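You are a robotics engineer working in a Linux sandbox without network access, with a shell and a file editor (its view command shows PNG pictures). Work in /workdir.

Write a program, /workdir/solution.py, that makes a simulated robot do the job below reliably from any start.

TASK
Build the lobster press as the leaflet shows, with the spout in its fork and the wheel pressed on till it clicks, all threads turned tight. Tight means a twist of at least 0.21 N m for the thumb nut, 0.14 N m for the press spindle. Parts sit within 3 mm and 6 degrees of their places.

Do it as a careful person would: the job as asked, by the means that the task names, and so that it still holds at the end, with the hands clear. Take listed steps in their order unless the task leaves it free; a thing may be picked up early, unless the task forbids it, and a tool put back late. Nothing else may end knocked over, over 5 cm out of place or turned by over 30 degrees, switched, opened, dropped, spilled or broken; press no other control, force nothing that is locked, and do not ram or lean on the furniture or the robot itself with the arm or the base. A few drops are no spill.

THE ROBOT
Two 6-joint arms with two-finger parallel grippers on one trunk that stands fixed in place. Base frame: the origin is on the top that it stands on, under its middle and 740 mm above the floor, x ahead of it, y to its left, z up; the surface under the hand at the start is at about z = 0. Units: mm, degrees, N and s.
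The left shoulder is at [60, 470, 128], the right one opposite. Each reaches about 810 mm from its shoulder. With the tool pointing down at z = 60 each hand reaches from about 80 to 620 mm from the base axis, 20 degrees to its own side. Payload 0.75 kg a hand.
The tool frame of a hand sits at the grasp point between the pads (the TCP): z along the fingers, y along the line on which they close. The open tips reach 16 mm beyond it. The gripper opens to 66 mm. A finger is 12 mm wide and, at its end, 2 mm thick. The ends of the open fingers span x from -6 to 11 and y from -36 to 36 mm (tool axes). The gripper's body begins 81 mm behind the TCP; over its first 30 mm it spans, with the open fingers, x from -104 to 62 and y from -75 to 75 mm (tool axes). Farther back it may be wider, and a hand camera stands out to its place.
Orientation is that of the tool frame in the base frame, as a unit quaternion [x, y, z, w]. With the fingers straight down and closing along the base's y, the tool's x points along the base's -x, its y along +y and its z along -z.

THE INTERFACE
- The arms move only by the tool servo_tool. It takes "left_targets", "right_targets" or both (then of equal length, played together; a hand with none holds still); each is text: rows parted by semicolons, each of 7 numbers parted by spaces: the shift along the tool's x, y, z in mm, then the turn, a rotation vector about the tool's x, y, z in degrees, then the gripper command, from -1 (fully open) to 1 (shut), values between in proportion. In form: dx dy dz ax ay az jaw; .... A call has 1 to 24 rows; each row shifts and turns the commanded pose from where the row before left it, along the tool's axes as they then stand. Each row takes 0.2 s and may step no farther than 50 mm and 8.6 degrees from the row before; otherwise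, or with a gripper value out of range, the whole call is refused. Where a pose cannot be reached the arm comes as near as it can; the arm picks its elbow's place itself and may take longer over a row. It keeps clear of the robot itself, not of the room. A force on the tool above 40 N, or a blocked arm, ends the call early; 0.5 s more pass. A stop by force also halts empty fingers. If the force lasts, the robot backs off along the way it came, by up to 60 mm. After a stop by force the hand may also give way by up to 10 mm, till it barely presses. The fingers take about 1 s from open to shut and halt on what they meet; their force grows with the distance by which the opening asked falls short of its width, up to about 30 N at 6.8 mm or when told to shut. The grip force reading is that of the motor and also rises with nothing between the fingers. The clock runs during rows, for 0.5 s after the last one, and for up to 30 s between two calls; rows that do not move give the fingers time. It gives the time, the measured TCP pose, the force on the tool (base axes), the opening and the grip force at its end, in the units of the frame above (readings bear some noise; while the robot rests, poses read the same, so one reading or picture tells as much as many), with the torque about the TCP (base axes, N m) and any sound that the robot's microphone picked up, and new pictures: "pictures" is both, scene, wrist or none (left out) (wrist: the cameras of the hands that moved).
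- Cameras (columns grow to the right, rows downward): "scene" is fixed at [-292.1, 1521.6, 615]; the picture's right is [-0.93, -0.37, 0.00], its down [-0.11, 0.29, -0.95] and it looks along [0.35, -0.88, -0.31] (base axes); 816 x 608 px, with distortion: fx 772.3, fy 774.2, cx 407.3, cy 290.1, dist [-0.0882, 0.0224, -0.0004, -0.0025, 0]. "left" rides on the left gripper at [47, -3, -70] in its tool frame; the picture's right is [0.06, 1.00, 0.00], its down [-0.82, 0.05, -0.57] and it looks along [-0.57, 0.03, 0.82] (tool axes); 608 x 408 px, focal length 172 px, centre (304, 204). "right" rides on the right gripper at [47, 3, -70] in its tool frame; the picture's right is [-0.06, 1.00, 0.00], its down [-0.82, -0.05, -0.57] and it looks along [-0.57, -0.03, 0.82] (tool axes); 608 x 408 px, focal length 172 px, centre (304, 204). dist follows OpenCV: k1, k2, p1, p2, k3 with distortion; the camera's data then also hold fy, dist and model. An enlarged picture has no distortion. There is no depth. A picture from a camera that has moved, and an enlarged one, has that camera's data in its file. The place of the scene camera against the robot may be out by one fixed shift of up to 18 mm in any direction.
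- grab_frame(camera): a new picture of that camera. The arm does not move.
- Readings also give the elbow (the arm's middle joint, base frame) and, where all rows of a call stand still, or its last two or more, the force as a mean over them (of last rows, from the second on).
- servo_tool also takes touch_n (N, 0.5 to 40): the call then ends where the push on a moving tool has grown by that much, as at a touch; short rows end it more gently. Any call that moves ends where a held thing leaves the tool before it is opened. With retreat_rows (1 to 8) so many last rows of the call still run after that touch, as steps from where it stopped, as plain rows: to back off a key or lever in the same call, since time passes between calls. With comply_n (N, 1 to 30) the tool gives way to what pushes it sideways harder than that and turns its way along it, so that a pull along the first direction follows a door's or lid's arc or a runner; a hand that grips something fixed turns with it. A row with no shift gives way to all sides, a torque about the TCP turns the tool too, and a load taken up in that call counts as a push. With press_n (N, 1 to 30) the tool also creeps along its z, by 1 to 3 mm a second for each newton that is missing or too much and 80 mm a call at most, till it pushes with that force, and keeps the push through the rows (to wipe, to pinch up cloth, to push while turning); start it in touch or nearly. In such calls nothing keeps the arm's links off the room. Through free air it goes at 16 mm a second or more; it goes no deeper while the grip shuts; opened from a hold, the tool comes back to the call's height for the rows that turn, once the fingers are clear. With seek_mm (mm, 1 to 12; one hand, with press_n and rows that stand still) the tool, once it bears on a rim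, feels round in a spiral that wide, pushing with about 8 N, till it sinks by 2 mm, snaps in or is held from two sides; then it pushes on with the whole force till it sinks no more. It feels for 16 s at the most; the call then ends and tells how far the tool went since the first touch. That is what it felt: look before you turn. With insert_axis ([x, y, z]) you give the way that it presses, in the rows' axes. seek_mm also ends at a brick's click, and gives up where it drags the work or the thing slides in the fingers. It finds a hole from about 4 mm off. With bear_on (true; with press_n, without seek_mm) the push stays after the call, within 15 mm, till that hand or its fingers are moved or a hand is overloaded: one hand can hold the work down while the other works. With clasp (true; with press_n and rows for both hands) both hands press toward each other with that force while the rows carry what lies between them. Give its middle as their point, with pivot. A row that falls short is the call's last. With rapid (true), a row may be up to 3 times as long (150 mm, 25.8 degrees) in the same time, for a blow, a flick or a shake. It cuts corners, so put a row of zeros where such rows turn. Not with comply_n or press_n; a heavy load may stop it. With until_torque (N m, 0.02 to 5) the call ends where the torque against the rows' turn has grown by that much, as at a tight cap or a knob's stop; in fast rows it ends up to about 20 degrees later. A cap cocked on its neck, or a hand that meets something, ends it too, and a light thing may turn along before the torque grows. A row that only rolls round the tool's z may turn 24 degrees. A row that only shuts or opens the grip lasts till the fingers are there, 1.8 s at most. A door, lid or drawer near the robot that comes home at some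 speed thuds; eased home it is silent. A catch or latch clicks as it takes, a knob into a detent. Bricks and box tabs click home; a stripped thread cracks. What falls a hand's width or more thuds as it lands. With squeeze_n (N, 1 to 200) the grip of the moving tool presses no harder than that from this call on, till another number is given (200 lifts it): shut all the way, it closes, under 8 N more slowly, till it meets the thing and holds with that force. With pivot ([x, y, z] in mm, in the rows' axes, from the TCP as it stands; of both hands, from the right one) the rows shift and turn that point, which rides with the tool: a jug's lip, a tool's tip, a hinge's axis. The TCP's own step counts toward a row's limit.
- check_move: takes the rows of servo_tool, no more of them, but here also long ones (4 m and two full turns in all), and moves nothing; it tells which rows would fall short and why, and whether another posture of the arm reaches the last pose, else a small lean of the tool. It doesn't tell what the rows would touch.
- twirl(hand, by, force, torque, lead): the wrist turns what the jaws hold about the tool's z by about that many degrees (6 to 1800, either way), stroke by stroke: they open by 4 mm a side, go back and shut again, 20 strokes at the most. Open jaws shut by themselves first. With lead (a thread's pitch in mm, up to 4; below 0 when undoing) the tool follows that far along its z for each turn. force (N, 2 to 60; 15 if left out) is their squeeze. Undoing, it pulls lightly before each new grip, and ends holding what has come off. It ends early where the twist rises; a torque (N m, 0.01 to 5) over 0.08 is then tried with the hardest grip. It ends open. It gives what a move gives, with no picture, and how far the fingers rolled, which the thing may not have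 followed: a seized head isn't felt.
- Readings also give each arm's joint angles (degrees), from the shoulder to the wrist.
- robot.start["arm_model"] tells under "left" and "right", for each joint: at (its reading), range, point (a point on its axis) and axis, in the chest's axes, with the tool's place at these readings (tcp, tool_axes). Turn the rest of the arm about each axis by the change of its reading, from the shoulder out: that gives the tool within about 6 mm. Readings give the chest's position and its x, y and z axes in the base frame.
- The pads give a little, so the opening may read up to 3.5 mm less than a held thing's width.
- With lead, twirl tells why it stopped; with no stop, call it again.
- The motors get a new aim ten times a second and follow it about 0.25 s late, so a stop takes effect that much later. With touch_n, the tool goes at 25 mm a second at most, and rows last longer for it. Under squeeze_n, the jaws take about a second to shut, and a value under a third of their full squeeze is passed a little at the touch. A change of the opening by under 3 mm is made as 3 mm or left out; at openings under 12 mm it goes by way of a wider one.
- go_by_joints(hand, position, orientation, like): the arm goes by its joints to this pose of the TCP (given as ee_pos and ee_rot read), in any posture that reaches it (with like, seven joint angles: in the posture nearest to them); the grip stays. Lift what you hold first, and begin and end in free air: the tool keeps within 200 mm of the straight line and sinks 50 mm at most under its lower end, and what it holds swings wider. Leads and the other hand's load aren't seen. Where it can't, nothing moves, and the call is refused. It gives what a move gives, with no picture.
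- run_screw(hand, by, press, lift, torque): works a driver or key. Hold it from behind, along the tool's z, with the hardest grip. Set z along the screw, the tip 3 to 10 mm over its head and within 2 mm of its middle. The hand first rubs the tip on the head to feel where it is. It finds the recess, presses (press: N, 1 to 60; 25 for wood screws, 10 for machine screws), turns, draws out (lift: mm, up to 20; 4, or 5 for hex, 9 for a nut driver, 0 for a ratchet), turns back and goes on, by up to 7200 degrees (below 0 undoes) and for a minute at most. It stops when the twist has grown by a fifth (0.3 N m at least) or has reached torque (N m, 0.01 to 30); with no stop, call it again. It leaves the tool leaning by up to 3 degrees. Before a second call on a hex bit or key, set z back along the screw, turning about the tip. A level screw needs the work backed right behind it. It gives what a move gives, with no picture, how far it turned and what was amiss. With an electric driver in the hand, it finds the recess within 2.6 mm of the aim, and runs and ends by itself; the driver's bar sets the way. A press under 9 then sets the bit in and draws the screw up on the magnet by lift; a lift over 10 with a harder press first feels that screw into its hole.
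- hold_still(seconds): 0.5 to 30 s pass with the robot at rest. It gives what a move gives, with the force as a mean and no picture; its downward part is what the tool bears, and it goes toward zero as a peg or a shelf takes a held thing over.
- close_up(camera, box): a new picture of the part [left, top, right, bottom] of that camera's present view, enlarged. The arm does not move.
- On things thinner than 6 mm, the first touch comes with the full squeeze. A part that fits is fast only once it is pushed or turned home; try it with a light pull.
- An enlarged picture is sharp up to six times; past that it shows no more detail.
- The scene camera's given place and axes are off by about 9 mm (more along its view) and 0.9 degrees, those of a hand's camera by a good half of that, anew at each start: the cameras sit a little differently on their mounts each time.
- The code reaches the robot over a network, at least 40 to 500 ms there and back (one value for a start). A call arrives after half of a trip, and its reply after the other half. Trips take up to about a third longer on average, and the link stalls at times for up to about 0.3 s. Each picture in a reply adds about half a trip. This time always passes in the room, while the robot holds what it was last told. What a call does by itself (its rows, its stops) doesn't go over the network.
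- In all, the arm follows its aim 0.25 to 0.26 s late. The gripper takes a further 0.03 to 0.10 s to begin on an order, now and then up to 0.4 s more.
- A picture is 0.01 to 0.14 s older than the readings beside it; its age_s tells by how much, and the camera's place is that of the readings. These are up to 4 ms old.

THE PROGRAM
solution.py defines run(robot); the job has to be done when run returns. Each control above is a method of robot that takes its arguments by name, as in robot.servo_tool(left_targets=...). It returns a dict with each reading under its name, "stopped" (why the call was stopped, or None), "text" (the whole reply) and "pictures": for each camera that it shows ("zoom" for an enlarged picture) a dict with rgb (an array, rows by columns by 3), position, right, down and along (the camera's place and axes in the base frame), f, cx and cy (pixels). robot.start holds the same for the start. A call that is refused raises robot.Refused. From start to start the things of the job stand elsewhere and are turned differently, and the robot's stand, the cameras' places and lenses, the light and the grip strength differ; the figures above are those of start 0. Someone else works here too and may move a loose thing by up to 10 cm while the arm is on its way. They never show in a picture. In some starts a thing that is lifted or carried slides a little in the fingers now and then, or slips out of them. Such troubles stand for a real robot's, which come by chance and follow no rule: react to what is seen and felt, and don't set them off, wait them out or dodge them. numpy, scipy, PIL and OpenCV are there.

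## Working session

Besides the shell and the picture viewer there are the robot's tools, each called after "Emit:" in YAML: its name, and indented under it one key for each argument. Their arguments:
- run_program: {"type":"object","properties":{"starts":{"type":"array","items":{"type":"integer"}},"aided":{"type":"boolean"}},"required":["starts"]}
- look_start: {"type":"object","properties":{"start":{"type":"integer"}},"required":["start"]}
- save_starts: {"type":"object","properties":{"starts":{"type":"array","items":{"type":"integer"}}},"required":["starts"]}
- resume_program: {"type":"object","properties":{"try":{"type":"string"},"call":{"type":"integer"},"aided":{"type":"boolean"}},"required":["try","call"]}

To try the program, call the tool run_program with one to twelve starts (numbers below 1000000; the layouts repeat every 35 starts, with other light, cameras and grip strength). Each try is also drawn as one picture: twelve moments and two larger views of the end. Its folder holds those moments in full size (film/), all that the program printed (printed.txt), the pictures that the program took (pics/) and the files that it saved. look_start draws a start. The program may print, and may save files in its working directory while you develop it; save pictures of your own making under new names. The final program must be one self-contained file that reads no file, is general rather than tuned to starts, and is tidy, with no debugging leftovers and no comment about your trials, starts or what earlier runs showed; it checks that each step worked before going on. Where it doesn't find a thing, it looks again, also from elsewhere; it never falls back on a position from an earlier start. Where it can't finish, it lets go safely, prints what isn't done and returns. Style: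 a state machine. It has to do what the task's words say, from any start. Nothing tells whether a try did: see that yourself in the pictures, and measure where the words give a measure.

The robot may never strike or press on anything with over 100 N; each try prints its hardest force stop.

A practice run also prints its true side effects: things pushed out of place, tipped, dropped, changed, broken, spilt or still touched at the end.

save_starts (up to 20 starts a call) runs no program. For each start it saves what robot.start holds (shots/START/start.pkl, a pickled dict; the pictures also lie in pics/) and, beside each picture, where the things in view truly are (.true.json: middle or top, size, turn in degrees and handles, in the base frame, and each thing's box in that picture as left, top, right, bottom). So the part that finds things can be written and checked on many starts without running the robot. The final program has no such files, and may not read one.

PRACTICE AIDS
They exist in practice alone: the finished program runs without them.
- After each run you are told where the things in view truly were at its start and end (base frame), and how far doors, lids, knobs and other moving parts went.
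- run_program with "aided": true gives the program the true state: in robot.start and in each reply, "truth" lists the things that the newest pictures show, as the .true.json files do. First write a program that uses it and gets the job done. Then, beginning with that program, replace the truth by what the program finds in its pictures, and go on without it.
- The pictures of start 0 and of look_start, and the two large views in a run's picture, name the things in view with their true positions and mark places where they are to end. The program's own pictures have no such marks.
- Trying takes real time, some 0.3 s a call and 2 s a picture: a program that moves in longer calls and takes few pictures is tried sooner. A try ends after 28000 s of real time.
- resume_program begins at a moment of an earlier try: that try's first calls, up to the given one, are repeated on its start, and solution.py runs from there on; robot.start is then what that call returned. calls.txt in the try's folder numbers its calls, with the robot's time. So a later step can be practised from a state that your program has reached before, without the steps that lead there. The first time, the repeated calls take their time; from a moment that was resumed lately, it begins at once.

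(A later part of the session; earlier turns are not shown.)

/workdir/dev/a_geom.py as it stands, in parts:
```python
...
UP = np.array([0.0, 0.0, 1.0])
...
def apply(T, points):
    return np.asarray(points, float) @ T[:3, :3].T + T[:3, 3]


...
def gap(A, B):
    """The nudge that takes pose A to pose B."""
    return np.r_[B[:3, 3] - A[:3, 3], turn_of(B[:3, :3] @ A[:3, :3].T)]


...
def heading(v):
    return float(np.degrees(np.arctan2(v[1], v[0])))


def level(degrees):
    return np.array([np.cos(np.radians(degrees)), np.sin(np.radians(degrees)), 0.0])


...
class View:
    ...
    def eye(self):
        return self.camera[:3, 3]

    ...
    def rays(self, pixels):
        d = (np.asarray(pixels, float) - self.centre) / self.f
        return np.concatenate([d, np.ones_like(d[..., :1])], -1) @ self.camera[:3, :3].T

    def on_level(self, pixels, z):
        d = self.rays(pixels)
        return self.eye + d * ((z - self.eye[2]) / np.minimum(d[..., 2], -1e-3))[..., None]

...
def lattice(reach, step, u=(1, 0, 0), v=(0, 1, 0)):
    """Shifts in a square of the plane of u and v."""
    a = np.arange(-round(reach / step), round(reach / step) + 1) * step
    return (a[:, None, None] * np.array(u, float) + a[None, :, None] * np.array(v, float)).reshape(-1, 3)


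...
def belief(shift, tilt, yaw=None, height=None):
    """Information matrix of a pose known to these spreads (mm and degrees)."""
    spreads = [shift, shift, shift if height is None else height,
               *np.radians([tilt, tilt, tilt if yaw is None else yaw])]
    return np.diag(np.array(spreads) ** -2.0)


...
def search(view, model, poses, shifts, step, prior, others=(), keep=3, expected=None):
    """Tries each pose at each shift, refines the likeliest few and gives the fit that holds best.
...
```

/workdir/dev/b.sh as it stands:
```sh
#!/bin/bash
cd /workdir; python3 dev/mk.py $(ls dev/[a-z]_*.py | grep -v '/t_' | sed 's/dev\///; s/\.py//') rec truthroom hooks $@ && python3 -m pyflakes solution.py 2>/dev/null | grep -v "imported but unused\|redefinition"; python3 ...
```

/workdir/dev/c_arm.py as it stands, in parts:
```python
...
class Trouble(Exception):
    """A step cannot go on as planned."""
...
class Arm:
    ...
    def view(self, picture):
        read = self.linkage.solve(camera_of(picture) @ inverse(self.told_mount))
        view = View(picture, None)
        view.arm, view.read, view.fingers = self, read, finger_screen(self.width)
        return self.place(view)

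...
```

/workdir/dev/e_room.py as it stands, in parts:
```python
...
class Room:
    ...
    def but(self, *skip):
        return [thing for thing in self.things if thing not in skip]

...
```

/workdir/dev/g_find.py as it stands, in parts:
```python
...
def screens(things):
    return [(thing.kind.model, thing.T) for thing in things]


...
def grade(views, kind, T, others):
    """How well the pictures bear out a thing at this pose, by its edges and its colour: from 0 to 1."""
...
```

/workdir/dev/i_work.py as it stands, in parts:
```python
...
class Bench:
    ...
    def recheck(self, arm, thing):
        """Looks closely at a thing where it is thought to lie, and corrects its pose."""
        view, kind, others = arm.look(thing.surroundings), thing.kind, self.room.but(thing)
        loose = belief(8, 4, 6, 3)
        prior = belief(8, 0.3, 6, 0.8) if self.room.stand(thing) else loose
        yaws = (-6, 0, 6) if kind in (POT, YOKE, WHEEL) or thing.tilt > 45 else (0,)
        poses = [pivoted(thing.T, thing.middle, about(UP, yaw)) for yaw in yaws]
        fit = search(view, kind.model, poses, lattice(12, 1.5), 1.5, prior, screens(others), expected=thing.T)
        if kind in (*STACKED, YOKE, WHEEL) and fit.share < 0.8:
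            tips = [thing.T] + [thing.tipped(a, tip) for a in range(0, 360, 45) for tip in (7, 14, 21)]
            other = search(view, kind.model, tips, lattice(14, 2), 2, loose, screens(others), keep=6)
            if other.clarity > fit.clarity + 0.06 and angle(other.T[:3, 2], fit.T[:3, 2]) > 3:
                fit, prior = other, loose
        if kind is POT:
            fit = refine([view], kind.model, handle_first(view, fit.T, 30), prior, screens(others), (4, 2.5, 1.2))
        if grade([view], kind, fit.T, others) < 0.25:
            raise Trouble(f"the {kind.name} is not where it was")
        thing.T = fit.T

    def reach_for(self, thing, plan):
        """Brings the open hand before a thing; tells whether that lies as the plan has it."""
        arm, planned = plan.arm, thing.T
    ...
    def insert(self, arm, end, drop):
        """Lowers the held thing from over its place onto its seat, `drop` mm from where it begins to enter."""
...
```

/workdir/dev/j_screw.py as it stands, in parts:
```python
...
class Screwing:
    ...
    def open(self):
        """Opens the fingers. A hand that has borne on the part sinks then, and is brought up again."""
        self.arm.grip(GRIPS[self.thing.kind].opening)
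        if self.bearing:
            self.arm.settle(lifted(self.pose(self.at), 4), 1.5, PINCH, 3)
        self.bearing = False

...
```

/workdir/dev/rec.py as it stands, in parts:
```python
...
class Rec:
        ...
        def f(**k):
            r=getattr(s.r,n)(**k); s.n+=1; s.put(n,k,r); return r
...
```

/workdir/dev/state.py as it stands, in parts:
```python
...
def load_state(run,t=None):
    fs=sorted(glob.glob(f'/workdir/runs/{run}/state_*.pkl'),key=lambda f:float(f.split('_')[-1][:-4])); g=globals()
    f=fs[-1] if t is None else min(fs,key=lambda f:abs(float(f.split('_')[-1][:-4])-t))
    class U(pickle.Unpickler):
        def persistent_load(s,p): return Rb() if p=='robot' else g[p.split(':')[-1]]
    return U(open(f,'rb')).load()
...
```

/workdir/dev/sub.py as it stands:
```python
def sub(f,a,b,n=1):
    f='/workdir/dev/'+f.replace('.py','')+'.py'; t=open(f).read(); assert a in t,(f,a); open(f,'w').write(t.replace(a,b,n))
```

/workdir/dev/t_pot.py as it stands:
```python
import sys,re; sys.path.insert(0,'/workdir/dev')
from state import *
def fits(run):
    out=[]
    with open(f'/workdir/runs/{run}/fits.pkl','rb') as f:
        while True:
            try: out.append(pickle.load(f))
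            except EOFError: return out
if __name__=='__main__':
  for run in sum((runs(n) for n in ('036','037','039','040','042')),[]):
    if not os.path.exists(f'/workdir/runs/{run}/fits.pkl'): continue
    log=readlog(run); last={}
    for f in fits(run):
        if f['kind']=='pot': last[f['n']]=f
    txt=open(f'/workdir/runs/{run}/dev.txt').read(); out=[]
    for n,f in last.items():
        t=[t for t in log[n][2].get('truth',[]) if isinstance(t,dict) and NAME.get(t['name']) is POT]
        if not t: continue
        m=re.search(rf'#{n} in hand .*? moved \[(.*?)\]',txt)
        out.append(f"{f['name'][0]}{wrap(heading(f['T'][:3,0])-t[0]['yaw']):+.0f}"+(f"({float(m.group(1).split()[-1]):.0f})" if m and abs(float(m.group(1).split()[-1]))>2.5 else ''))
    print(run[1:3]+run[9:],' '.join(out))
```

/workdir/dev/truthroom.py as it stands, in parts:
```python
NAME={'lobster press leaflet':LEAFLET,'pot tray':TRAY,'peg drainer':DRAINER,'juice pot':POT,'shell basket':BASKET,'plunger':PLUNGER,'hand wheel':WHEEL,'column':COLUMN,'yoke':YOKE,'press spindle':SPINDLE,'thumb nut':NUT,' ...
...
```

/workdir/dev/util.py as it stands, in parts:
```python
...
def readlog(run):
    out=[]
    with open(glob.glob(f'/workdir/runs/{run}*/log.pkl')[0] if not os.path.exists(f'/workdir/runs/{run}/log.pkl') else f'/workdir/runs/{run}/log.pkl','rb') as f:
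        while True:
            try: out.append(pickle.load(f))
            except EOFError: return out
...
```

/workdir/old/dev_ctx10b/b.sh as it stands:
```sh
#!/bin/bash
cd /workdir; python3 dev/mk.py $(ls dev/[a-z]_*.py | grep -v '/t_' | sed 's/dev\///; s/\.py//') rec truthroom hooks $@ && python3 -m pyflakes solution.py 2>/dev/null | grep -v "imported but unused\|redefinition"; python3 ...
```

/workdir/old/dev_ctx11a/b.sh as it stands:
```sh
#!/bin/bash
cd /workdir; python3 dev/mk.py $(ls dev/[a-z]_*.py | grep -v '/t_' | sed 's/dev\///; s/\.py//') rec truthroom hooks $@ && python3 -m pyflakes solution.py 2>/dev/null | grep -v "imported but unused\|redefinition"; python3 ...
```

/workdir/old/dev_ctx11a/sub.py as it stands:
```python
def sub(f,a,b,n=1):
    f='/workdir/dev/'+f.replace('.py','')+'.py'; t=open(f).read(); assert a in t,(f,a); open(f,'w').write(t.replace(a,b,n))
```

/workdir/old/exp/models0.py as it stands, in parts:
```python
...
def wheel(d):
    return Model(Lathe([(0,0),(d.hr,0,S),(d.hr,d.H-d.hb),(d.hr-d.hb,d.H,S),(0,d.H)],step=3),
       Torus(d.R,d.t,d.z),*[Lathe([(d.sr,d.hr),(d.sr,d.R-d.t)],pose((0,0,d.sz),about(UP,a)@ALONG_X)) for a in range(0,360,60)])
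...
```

View /workdir/v/a.png

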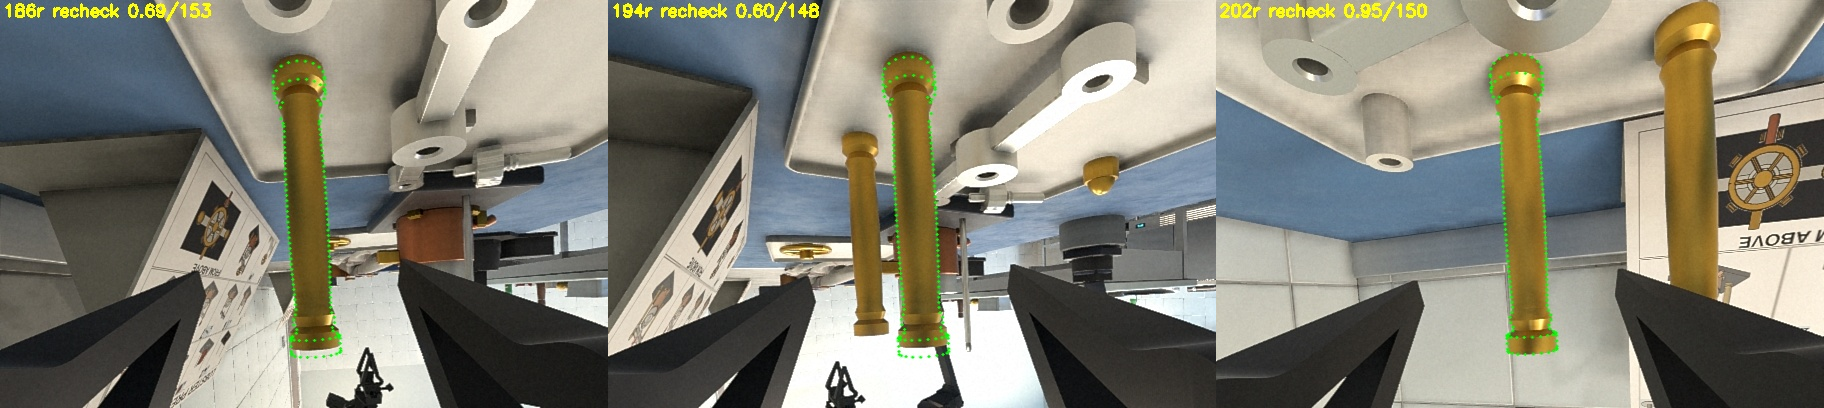

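```bash
cd /workdir; cat > /tmp/d.py <<'E'
import sys,re; sys.path.insert(0,'/workdir/dev')
from t_pot import *
for run in sum((runs(n) for n in ('037','039','040','042','045')),[]):
    txt=open(f'/workdir/runs/{run}/dev.txt').read(); log=None
    for n,name in re.findall(r'TROUBLE #(\d+) take: the (\w+) is not where',txt):
        n=int(n); log=log or readlog(run); F=[f for f in fits(run) if f['n']==n]; f=F[0]
        t0=max(l[2].get('time',0) for l in log[:n+1]); j=load_state(run,t0); a=next(a for a in j.room.arms if a.name==log[n][1]['camera']); a.width=f['width']
        p=dict(next(iter(log[n][2]['pictures'].values()))); p['rgb']=cv2.imdecode(np.frombuffer(p['rgb'],np.uint8),1); v=a.view(p)
        th=j.thing; kind=th.kind; others=j.room.but(th); t=min((t for t in log[n][2]['truth'] if NAME.get(t['name']) is kind),key=lambda t:np.linalg.norm(th.middle-t['centre']),default=None)
        g0=grade([v],kind,f['T'],others); f2=search(v,kind.model,[f['T']],lattice(8,2,UP,level(heading(f['T'][:3,3]-v.eye))),2,belief(8,2,6,5),screens(others),expected=f['T'])
        print(run[1:3]+run[9:],n,name,'moved',t and (t['centre']-th.middle).round(),f'g {g0:.2f} -> {grade([v],kind,f2.T,others):.2f} share {f2.share:.2f}',gap(f['T'],f2.T)[:3].round(1),t and (t['centre']-apply(f2.T,kind.middle)).round())
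E
timeout 550 python3 /tmp/d.py
```

```text
3713 650 spindle moved [-19. -22.  -2.] g 0.20 -> 0.23 share 0.31 [-1.  -1.6  2.5] [-11. -10.  -3.]
3923 563 spindle moved [ -33. -325.   -3.] g 0.20 -> 0.22 share 0.48 [-0.1  0.6 -0.3] [ -37. -328.   -2.]
3923 575 spindle moved [ -39. -329.   -3.] g 0.22 -> 0.23 share 0.47 [ 2.  -2.8 -2. ] [ -41. -325.   -1.]
3923 687 spindle moved [44. 96. -0.] g 0.06 -> 0.07 share 0.09 [-0.4  0.1 -0.3] [45. 95.  1.]
4050 367 nut moved [ 40. -86.   0.] g 0.00 -> 0.00 share 0.02 [0.1 0.8 0.1] [ 39. -88.   0.]
4237 393 nut moved [-53.  -5.   0.] g 0.00 -> 0.00 share 0.06 [ 0.3 -1.1  0.6] [-54.  -5.  -0.]
4572 270 yoke moved [-29.   1.   0.] g 0.20 -> 0.20 share 0.29 [ 0.  -0.  -0.2] [-23.   8.   1.]
4579 586 spindle moved [  8. -27.  -7.] g 0.13 -> 0.13 share 0.22 [ 0.1 -0.7 -0.4] [ -6. -25.  -8.]
4583 611 spindle moved [-18. -22.   1.] g 0.17 -> 0.17 share 0.25 [-0.5 -1.2 -1.4] [-12.  -9.   5.]
4592 388 nut moved [ 24. -33.   0.] g 0.00 -> 0.00 share 0.00 [0. 0. 0.] [ 24. -33.   0.]
4597 186 column moved [-5.  6.  0.] g 0.09 -> 0.82 share 0.97 [ 0.1  0.3 -3.2] [-4.  4.  4.]
4597 194 column moved [-5.  6.  0.] g 0.13 -> 0.74 share 0.90 [-1.   1.8 -4. ] [-3.  4.  5.]
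```

```bash
cd /workdir; grep -h "recheck share" runs/03[79]_*/dev.txt runs/04[025]_*/dev.txt | sed 's/.*share //; s/\// /' | sort -n | head -8 | cut -c1-90; python3 - <<'E'
import sys; sys.path.insert(0,'dev')
from sub import sub
sub('i_work',"""        if grade([view], kind, fit.T, others) < 0.25:
            raise Trouble(f"the {kind.name} is not where it was")
""","""        if grade([view], kind, fit.T, others) < 0.25:
            depths = lattice(8, 2, UP, level(heading(thing.middle - view.eye)))
            fit = search(view, kind.model, [fit.T], depths, 2, belief(8, 2, 6, 5), screens(others), expected=fit.T)
        if fit.share < 0.35 or grade([view], kind, fit.T, others) < 0.27:
            raise Trouble(f"the {kind.name} is not where it was")
""")
E
grep -h "recheck share" runs/03[79]_*/dev.txt runs/04[025]_*/dev.txt | sed 's/.*grade //' | sort -n | head -5 | cut -c1-70; grep -h "nip" runs/045*/dev.txt | awk '{print $3}' | sort -n | tr '\n' ' '; cat dev/a_geom.py | sed -n 1,140p
```

```text
0.28 139 grade 0.32 TRUE-est [0.1 2.7 6.6] tilt 12/0
0.36 112 grade 0.31 TRUE-est [ -74.2 -362.9    1.5] tilt 90/92
0.38 141 grade 0.36 TRUE-est [2.8 4.2 6.3] tilt 11/0
0.43 138 grade 0.42 TRUE-est [1.3 2.7 7.3] tilt 11/0
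0.44 95 grade 0.82 TRUE-est [-1.2  0.6  1.1] tilt 0/0
0.45 118 grade 0.32 TRUE-est [-246.6 -208.9    1.6] tilt 90/95
0.45 97 grade 0.50 TRUE-est [-8.   2.3  1.5] tilt 0/0
0.46 153 grade 0.28 TRUE-est [ 3.2 -0.2  3.3] tilt 90/91
0.27 TRUE-est [ 1.9 -1.8  6. ] tilt 0/133
0.28 TRUE-est [ 3.2 -0.2  3.3] tilt 90/91
0.30 TRUE-est [0.1 3.3 0.4] tilt 0/0
0.31 TRUE-est [ -74.2 -362.9    1.5] tilt 90/92
0.32 TRUE-est [-246.6 -208.9    1.6] tilt 90/95
0.00 0.00 0.00 0.00 0.07 0.07 0.08 0.09 0.24 0.25 0.25 0.26 0.26 0.26 0.26 0.26 0.26 0.26 0.26 0.26 0.26 0.27 0.28 0.28 0.28 0.28 0.28 0.29 0.29 0.31 0.33 0.33 0.33 0.34 0.34 0.34 0.34 0.34 0.34 0.34 0.34 0.34 0.35 0.35 0.35 0.35 0.35 0.35 0.35 0.35 0.35 0.35 0.36 0.36 0.36 0.36 0.36 0.36 0.36 0.36 0.37 0.37 0.37 0.37 0.37 0.38 0.38 0.38 0.38 0.39 0.40 0.40 0.40 0.41 0.41 0.41 0.42 0.42 0.45 0.46 0.48 import numpy as np
import cv2
from scipy.spatial import ConvexHull
from scipy.spatial.transform import Rotation

cv2.setNumThreads(1)
UP = np.array([0.0, 0.0, 1.0])


# ------------------------------------------------------------------ poses

def turn(v):
    """Rotation matrix of a rotation vector (radians)."""
    return cv2.Rodrigues(np.asarray(v, float))[0]


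def turn_of(R):
    """Rotation vector (radians) of a rotation matrix."""
    return Rotation.from_matrix(R).as_rotvec()


def about(axis, degrees):
    return turn(unit(axis) * np.radians(degrees))


def unit(v):
    v = np.asarray(v, float)
    return v / np.maximum(np.linalg.norm(v, axis=-1, keepdims=True), 1e-12)


def pose(p=(0, 0, 0), R=None):
    T = np.eye(4)
    T[:3, 3] = p
    if R is not None:
        T[:3, :3] = R
    return T


def upright(p, yaw=0.0):
    return pose(p, about(UP, yaw))


def inverse(T):
    return pose(-T[:3, :3].T @ T[:3, 3], T[:3, :3].T)


def apply(T, points):
    return np.asarray(points, float) @ T[:3, :3].T + T[:3, 3]


def shifted(T, shift):
    return pose(T[:3, 3] + shift, T[:3, :3])


def lifted(T, height):
    return pose(UP * height) @ T


def backed(T, distance):
    return T @ pose((0, 0, -distance))


def pivoted(T, point, R):
    return pose(point - R @ point, R) @ T


def nudged(T, d):
    """T shifted by d[:3] and turned about its own origin by d[3:], both in the outer axes."""
    return pose(T[:3, 3] + d[:3], turn(d[3:]) @ T[:3, :3])


def gap(A, B):
    """The nudge that takes pose A to pose B."""
    return np.r_[B[:3, 3] - A[:3, 3], turn_of(B[:3, :3] @ A[:3, :3].T)]


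def apart(A, B):
    """How far two poses differ, in mm and in degrees."""
    d = gap(A, B)
    return float(np.linalg.norm(d[:3])), float(np.degrees(np.linalg.norm(d[3:])))


def heading(v):
    return float(np.degrees(np.arctan2(v[1], v[0])))


def level(degrees):
    return np.array([np.cos(np.radians(degrees)), np.sin(np.radians(degrees)), 0.0])


def wrap(degrees):
    return (degrees + 180.0) % 360.0 - 180.0


def angle(a, b):
    return float(np.degrees(np.arccos(np.clip(unit(a) @ unit(b), -1, 1))))


def facing(yaw, lean=0.0):
    """Tool axes with the fingers down, leaning toward yaw, and the camera looking that way."""
    z = level(yaw) * np.sin(np.radians(lean)) - UP * np.cos(np.radians(lean))
    y = np.cross(UP, level(yaw))
    return np.column_stack([np.cross(y, z), y, z])


# ------------------------------------------------------------------ shapes

class Lathe:
    """A turned body. Its profile runs anticlockwise in (radius, height); a third entry marks a sharp ring."""

    def __init__(self, profile, frame=None, step=4.0, outline=True):
        self.frame = np.eye(4) if frame is None else frame
        self.back = inverse(self.frame)
        rz = np.array([p[:2] for p in profile], float)
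        self.a, self.d = rz[:-1], np.diff(rz, axis=0)
        out = unit(self.d[:, ::-1] * [1, -1])
        rings = []
        for i, p in enumerate(profile):
            if len(p) > 2:
                count = int(np.clip(2 * np.pi * p[0] / step + 0.37, 14, 60))
                normal = unit(out[max(i - 1, 0)] + out[min(i, len(out) - 1)])
                rings += [(p[0], p[1], *normal, 2 * np.pi * k / count) for k in range(count)]
        r, z, nr, nz, phi = np.array(rings).reshape(-1, 5).T
        c, s = np.cos(phi), np.sin(phi)
        self.ring = (np.c_[r * c, r * s, z], np.c_[-s, c, 0 * c], np.c_[nr * c, nr * s, nz])
        limbs = []
        for a, d, n in zip(self.a, self.d, out):
            length = np.linalg.norm(d)
            if outline and n[0] > 0.25 and length > 1.4:
                count = int(np.clip(length / step * 1.5 + 0.63, 1, 30))
                limbs += [(*(a + d * (k + 0.5) / count), *n, side) for k in range(count) for side in (-1, 1)]
        self.limbs = np.array(limbs).reshape(-1, 5).T

    def edges(self, eye):
        """Edge points as seen from the eye, fewer where foreshortened: place, normal of the plane of sight, and
        outward normal."""
        e = apply(self.back, eye)
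        r, z, nr, nz, side = self.limbs
        cosine = (nr * r + nz * (z - e[2])) / (nr * max(np.hypot(e[0], e[1]), 1e-6))
        phi = np.arctan2(e[1], e[0]) + side * np.arccos(np.clip(cosine, -1, 1))
```

```bash
cd /workdir; python3 - <<'E'
import sys; sys.path.insert(0,'dev')
from sub import sub
sub('i_work',"if fit.share < 0.35 or grade([view], kind, fit.T, others) < 0.27:","if grade([view], kind, fit.T, others) < 0.25:")
E
grep -h heard runs/045*/dev.txt | sed 's/.*heard//' | sort | uniq -c; cat dev/mk.py; python3 dev/mk.py a_geom b_kin c_arm d_parts e_room f_calib g_find h_grip i_work j_screw k_job; head -20 solution.py; wc solution.py; cat > dev/lint.py <<'E'
import ast,re,collections
src=open('/workdir/solution.py').read(); t=ast.parse(src)
names=collections.Counter(n.id for n in ast.walk(t) if isinstance(n,ast.Name) and isinstance(n.ctx,ast.Load)); attrs=collections.Counter(n.attr for n in ast.walk(t) if isinstance(n,ast.Attribute) and isinstance(n.ctx,ast.Load))
for n in ast.walk(t):
    if isinstance(n,(ast.FunctionDef,ast.ClassDef)) and not n.name.startswith('__') and not names[n.name] and not attrs[n.name]: print('unused def',n.name)
    if isinstance(n,ast.Attribute) and isinstance(n.ctx,ast.Store) and not attrs[n.attr]: print('unused attr',n.attr,n.lineno)
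    if isinstance(n,ast.Name) and isinstance(n.ctx,ast.Store) and not names[n.id] and not attrs[n.id] and n.id!='_': print('unused name',n.id,n.lineno)
    if isinstance(n,ast.FunctionDef):
        used={m.id for m in ast.walk(n) if isinstance(m,ast.Name) and isinstance(m.ctx,ast.Load)}
        for a in n.args.args:
            if a.arg not in used and a.arg!='self': print('unused arg',n.name,a.arg)
        for m in ast.walk(n):
            if isinstance(m,ast.Name) and isinstance(m.ctx,ast.Store) and m.id not in used and m.id!='_': print('unused local',n.name,m.id)
import builtins
defined={n.id for n in ast.walk(t) if isinstance(n,ast.Name) and isinstance(n.ctx,ast.Store)}|{n.name for n in ast.walk(t) if isinstance(n,(ast.FunctionDef,ast.ClassDef,ast.ExceptHandler))}|{a.arg for a in ast.walk(t) if isinstance(a,ast.arg)}|{a.asname or a.name for a in ast.walk(t) if isinstance(a,ast.alias)}
print('undefined',[n for n in names if n not in defined and not hasattr(builtins,n)])
print('long',[i+1 for i,l in enumerate(src.split('\n')) if len(l)>120], 'suspect',re.findall(r'(?i)truth|debug|pickle|open\(|trial|TODO',src))
E
python3 dev/lint.py
```

```text
     12 : snap
import sys,re
# usage: mk.py part part ... -> solution.py
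out=[]
for p in sys.argv[1:]:
    t=open(f'/workdir/dev/{p}.py').read()
    t=re.sub(r'(?m)^from [a-z]_\w+ import \*\n','',t)
    out.append(t.strip('\n'))
open('/workdir/solution.py','w').write('\n\n\n'.join(out)+'\n')
import numpy as np
import cv2
from scipy.spatial import ConvexHull
from scipy.spatial.transform import Rotation

cv2.setNumThreads(1)
UP = np.array([0.0, 0.0, 1.0])


# ------------------------------------------------------------------ poses

def turn(v):
    """Rotation matrix of a rotation vector (radians)."""
    return cv2.Rodrigues(np.asarray(v, float))[0]


def turn_of(R):
    """Rotation vector (radians) of a rotation matrix."""
    return Rotation.from_matrix(R).as_rotvec()

  2434  14956 119062 solution.py
unused arg hides eye
unused def on_level
undefined []
long [] suspect ['open(', 'open(', 'open(', 'open(']
```

```bash
cd /workdir; cat dev/f_calib.py; cat dev/b_kin.py | sed -n 1,82p
```

```text
from e_room import *


# ------------------------------------------------------------------ calibration

def brass(view, points):
    """How yellow the picture is at these points."""
    red, green, blue = view.sample(view.tone, view.pixels(points)[None])[0].T
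    return float(np.mean(np.minimum(red, green + 0.15) - blue))


def rotated(R, information, pull):
    """Information and pull about a nudge, in other axes."""
    both = np.kron(np.eye(2), R)
    return both @ information @ both.T, both @ pull


class Calibration:
    """Finds the joints' offsets and the cameras' mounts from pictures of the fingers and of the press base."""

    OFFSETS = np.radians([1.5, 0.8, 0.8, 2.0, 2.0, 2.0])
    POSTURES = [(400, 0, 20, 0), (330, 55, 32, -45), (330, -55, 32, 45), (350, 0, 50, 0), (310, 0, 12, 150),
                (310, 0, 20, -100)]

    def __init__(self, room, base):
        self.room, self.arms, self.base, self.views, self.mounts = room, room.arms, base, [], {}

    def run(self):
        """Looks at the base with each hand from many sides, and checks that all the pictures agree."""
        for arm in self.arms:
            arm.offsets = np.zeros(6)
            arm.go(lifted(arm.tool, max(0.0, 270 - arm.tool[2, 3])))
            self.find_mount(arm, arm.look())
        for arm in self.arms:
            for posture in self.POSTURES:
                point = self.base.T[:3, 3] + 40 * UP
                area = self.base.skin if self.views else around(point, 190, 190)
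                for view in self.room.watch(arm, point, area, *posture):
                    if self.views:
                        self.add(view, 44, range(-8, 9, 4))
                    else:
                        self.add(view, 150, range(0, 180, 6))
            if sum(view.arm is arm for view in self.views) < 4:
                raise Trouble(f"the {arm.name} camera does not find the base")
        self.polish()
        if any(view.share < 0.4 or apart(view.camera @ view.base, self.base.T)[0] > 4.5 for view in self.views):
            raise Trouble("the pictures of the base do not agree")

    def find_mount(self, arm, view):
        """Sets the camera's mount by where the fingers show in its picture."""
        view.camera, view.screens = arm.told_mount, []
        shifts = np.array(box(*[np.arange(-18, 18.1, 2)] * 3))
        model = finger_edges(arm.width)
        start = pose(shifts[sweep(view, model, np.eye(4), shifts, 2).argmax()])
        fit = refine([view], model, start, belief(6, 0.5), expected=np.eye(4))
        if fit.share < 0.5:
            raise Trouble(f"the {arm.name} camera does not show the fingers")
        arm.mount = inverse(fit.T) @ arm.told_mount
        self.mounts[arm] = inverse(fit.T), 0.3 * fit.information + belief(6, 0.5)

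    def add(self, view, reach, yaws):
        """Looks for the base in a new view, so far round its supposed place, and uses the view if it shows."""
        poses = [self.base.T @ upright((0, 0, 0), yaw) for yaw in yaws]
        step = 4 if reach < 60 else 8
        fit = search(view, BASE.model, poses, lattice(reach, step), step, belief(12, 3), keep=3 if reach < 60 else 6)
        if fit.share < 0.5 or fit.count < 100:
            return
        prongs = np.array([(x, -56, 40) for x in (-10.5, 10.5)])
        turned = fit.T @ upright((0, 0, 0), 180)
        if not self.views and brass(view, apply(turned, prongs)) > brass(view, apply(fit.T, prongs)):
            fit = refine([view], BASE.model, turned, belief(12, 3), spreads=(3, 2, 1.5, 1.2))
        if not self.views:
            self.base.T = upright(fit.T[:3, 3] * [1, 1, 0], heading(fit.T[:3, 0]))
        self.record(view, fit)
        self.views.append(view)
        self.solve()

    def record(self, view, fit):
        """Keeps the base's pose before the camera, and how sure it is, given the camera's own small jitter."""
        view.base = inverse(view.camera) @ fit.T
        information, pull = rotated(view.camera[:3, :3].T, 0.25 * fit.information, 0.25 * fit.pull)
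        arm = np.eye(6)
        arm[:3, 3:] = np.cross(view.base[:3, 3], np.eye(3))
        damping = np.linalg.inv(np.eye(6) + information @ arm @ np.linalg.inv(belief(0.3, 0.06)) @ arm.T)
        view.information, view.pull, view.share = damping @ information, damping @ pull, fit.share

    def polish(self):
        """Measures all views again from the present solution."""
        for spreads in ((4, 2.5, 1.5, 1.2), (2, 1.2)):
            for view in self.views:
                self.record(view, refine([view], BASE.model, self.base.T, belief(3, 0.7), spreads=spreads))
            self.solve()

    def solve(self):
        for _ in range(4):
            size = 12 * len(self.arms) + 3
            H, g = np.diag(np.full(size, 1e-6)), np.zeros(size)
            for i, arm in enumerate(self.arms):
                joints, mount = slice(12 * i, 12 * i + 6), slice(12 * i + 6, 12 * i + 12)
                found, information = self.mounts[arm]
                H[joints, joints] += np.diag(self.OFFSETS ** -2)
                g[joints] -= arm.offsets * self.OFFSETS ** -2
                H[mount, mount] += information
                g[mount] += information @ gap(arm.mount @ inverse(arm.told_mount), found)
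            for view in self.views:
                i = self.arms.index(view.arm)
                columns = np.r_[12 * i:12 * i + 12, size - 3:size]
                miss = self.miss(view, np.zeros(15))
                J = np.column_stack([self.miss(view, d) - miss for d in 1e-5 * np.eye(15)]) / 1e-5
                H[np.ix_(columns, columns)] += J.T @ view.information @ J
                g[columns] += J.T @ (view.pull - view.information @ miss)
            d = np.linalg.solve(H, g)
            for i, arm in enumerate(self.arms):
                arm.offsets, arm.mount, base = self.changed(arm, np.r_[d[12 * i:12 * i + 12], d[-3:]])
            self.base.T = base
        for view in self.views:
            view.arm.place(view)

    def changed(self, arm, d):
        mount = nudged(arm.mount @ inverse(arm.told_mount), d[6:12]) @ arm.told_mount
        return arm.offsets + d[:6], mount, nudged(self.base.T, np.r_[d[12:14], 0, 0, 0, d[14]])

    def miss(self, view, d):
        offsets, mount, base = self.changed(view.arm, d)
        return gap(view.base, inverse(view.arm.linkage.forward(view.read + offsets) @ mount) @ base)
from a_geom import *


# ------------------------------------------------------------------ kinematics

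def spun(axis, a):
    """Rotation matrices about one of the three axes, for an array of angles in radians."""
    i, j = (axis + 1) % 3, (axis + 2) % 3
    R = np.zeros(np.shape(a) + (3, 3))
    R[..., axis, axis] = 1
    R[..., i, i] = R[..., j, j] = np.cos(a)
    R[..., j, i], R[..., i, j] = np.sin(a), -np.sin(a)
    return R


class Linkage:
    """Waist, shoulder, elbow, forearm roll, wrist pitch and roll of one arm; angles in radians."""

    JOINTS = [0, 1, 3, 4, 5, 6]
    WAIST = np.radians(77)

    def __init__(self, model, chest):
        points = np.array(model["point"])[self.JOINTS] + chest
        self.shoulder = points[1]
        mirror = np.sign(model["axis"][0][2])
        self.signs = np.array([mirror, 1, 1, mirror, 1, mirror])
        self.limits = np.sort(np.radians(model["range"])[self.JOINTS] * self.signs[:, None])
        self.limits[0] = np.clip(self.limits[0], -self.WAIST, self.WAIST)
        self.upper, self.fore = np.linalg.norm(points[2] - points[1]), np.linalg.norm(points[4] - points[2])
        self.hand = np.linalg.norm(model["tcp"] + chest - points[4])
        self.first = self.angles(model["at"])
        rise = points[2] - points[1]
        self.bend = np.arctan2(rise @ level(np.degrees(self.first[0])), rise[2]) - self.first[1]

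    def angles(self, reading):
        return np.radians(reading)[self.JOINTS] * self.signs

    def chain(self, q):
        """The elbow's place, the wrist's place and the tool's pose."""
        q = np.moveaxis(np.asarray(q, float), -1, 0)
        waist = spun(2, q[0])
        elbow = self.shoulder + self.upper * (waist @ spun(1, q[1] + self.bend))[..., 2]
        forearm = waist @ spun(1, q[1] + q[2])
        wrist = elbow + self.fore * forearm[..., 2]
        T = np.zeros(q.shape[1:] + (4, 4))
        T[..., :3, :3] = forearm @ spun(2, q[3]) @ spun(1, q[4]) @ spun(2, q[5])
        T[..., :3, 3], T[..., 3, 3] = wrist + self.hand * T[..., :3, 2], 1
        return elbow, wrist, T

    def forward(self, q):
        return self.chain(q)[2]

    def jacobian(self, q):
        T = self.forward(q)
        return np.column_stack([gap(T, other) for other in self.forward(q + 1e-5 * np.eye(6))]) / 1e-5

    def solve(self, T):
        """The joint angles, elbow up, that come nearest to these tool poses."""
        w = T[..., :3, 3] - self.hand * T[..., :3, 2] - self.shoulder
        waist, far = np.arctan2(w[..., 1], w[..., 0]), np.linalg.norm(w, axis=-1)
        fold = np.arccos(np.clip((far ** 2 - self.upper ** 2 - self.fore ** 2) / (2 * self.upper * self.fore), -1, 1))
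        upper = np.arccos(w[..., 2] / far) - np.arctan2(self.fore * np.sin(fold), self.upper + self.fore * np.cos(fold))
        R = np.swapaxes(spun(2, waist) @ spun(1, upper + fold), -1, -2) @ T[..., :3, :3]
        return np.stack([waist, upper - self.bend, fold + self.bend, np.arctan2(R[..., 1, 2], R[..., 0, 2]),
                         np.arccos(np.clip(R[..., 2, 2], -1, 1)), np.arctan2(R[..., 2, 1], -R[..., 2, 0])], -1)

    def strain(self, q):
        """A cost for postures near a joint's end, a straight elbow or a straight wrist; infinite beyond them."""
        room = np.degrees(np.minimum(q - self.limits[:, 0], self.limits[:, 1] - q))
        room[..., 2] = np.minimum(room[..., 2], 2.0 * (np.degrees(q[..., 2] - self.bend) - 8))
        room[..., 3] = np.minimum(room[..., 3], 125 - np.degrees(np.abs(q[..., 3])))
        room[..., 4] = np.minimum(room[..., 4], np.degrees(q[..., 4]) - 8)
        cost = (np.maximum(1 - room / [12, 20, 50, 50, 25, 25], 0) ** 2).sum(-1)
        return np.where(room.min(-1) < 4, np.inf, cost)

    def burden(self, q, weight):
        """A cost for postures from which the shoulder can barely raise the arm and a load (N); infinite beyond."""
        elbow, wrist, tool = self.chain(q)
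        out = spun(2, q[..., 0])[..., 0] / 1000
        levers = [((p - self.shoulder) * out).sum(-1) for p in (elbow, wrist, tool[..., :3, 3])]
        torque = 9.6 * levers[0] + 8.25 * levers[1] + (3.8 + weight) * levers[2]
        return np.where(torque > 11.4, np.inf, np.maximum((torque - 10.5) / 0.5, 0) ** 2)
```

```bash
cd /workdir; grep -n "def on_level" -B1 -A6 dev/a_geom.py; grep -n "def hides" -A2 dev/a_geom.py | head -30; grep -n "on_level" dev/*.py | cut -c1-80
```

```text
318-
319:    def on_level(self, pixels, z):
320-        d = self.rays(pixels)
321-        return self.eye + d * ((z - self.eye[2]) / np.minimum(d[..., 2], -1e-3))[..., None]
322-
323-    def outline(self, model, T, others=(), whole=False):
324-        """The model's visible edge points: index, place, pixel and normal; `whole` ignores the frame and fingers."""
325-        eye = apply(inverse(T), self.eye)
150:    def hides(self, points, eye):
151-        """Which points this body hides from the eye."""
152-        p, e = apply(self.back, points), apply(self.back, eye)
--
205:    def hides(self, points, eye):
206-        start = points @ self.normals.T + self.offsets
207-        rate = (eye @ self.normals.T + self.offsets) - start
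--
255:    def hides(self, points, eye):
256-        return np.zeros(len(points), bool)
257-
--
278:    def hides(self, points, eye):
279-        hidden = np.zeros(len(points), bool)
280-        near = np.linalg.norm(np.cross(unit(points - eye), self.ball[0] - eye), axis=1) < self.ball[1]
dev/a_geom.py:319:    def on_level(self, pixels, z):
```

```bash
cd /workdir; sed -n 305,318p dev/a_geom.py; grep -n "rays" dev/[a-k]_*.py | cut -c1-90; python3 - <<'E'
import sys; sys.path.insert(0,'dev')
from sub import sub
sub('a_geom',"""    def on_level(self, pixels, z):
        d = self.rays(pixels)
        return self.eye + d * ((z - self.eye[2]) / np.minimum(d[..., 2], -1e-3))[..., None]

""","")
sub('a_geom',"import numpy as np\nimport cv2\n",'''"""Builds the lobster press: pot, basket, plunger, two columns, yoke, two thumb nuts, spindle and wheel.

The hands' cameras find the parts by fitting edge models of them. Each part is taken, seen again in the fingers,
lowered by touch, fastened and checked; a part that is moved or lost is searched for. `Job` is the state machine.
Units: mm, degrees, N and N m; joint angles in radians. Poses are 4 x 4 matrices, in the base frame unless told.
"""
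import cv2
import numpy as np
''')
sub('k_job',"except (Trouble, self.robot.Refused) as trouble:","except (Trouble, self.robot.Refused, ValueError) as trouble:")
E
cat > dev/f.sh <<'E'
#!/bin/bash
cd /workdir; python3 dev/mk.py a_geom b_kin c_arm d_parts e_room f_calib g_find h_grip i_work j_screw k_job; python3 dev/lint.py; md5sum solution.py
E
chmod +x dev/f.sh; dev/f.sh
```

```text
    def local(self, points):
        return (np.asarray(points, float) - self.eye) @ self.camera[:3, :3]

    def pixels(self, points):
        c = self.local(points)
        return self.centre + self.f * c[..., :2] / np.maximum(c[..., 2:], 1e-3)

    def inside(self, pixels, margin=0):
        return ((pixels > margin) & (pixels < self.size - 1 - margin)).all(-1)

    def rays(self, pixels):
        d = (np.asarray(pixels, float) - self.centre) / self.f
        return np.concatenate([d, np.ones_like(d[..., :1])], -1) @ self.camera[:3, :3].T

dev/a_geom.py:315:    def rays(self, pixels):
dev/a_geom.py:320:        d = self.rays(pixels)
dev/a_geom.py:345:        far = self.eye + 1500 * self.rays(np.c_[u.ravel(), v.ravel()])
dev/g_find.py:142:        """Finds the leaflet, the trays and the parts; parts that do not
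unused arg hides eye
undefined []
long [] suspect ['open(', 'open(', 'open(', 'open(']
a3e252e1e23e7c42a926f0750f8f6e60  solution.py
```

```bash
cd /workdir; dev/b.sh x1; cd /tmp/f2; timeout 300 python3 /workdir/dev/fake.py 3 2>&1 | tail -3; cd /workdir; dev/f.sh; mkdir -p old/dev_ctx12b; cp dev/[a-k]_*.py old/dev_ctx12b/; cp solution.py old/final_12b.py
```

```text
The press is built.
END #482 t 987 cpu 16

unused arg hides eye
undefined []
long [] suspect ['open(', 'open(', 'open(', 'open(']
a3e252e1e23e7c42a926f0750f8f6e60  solution.py
```

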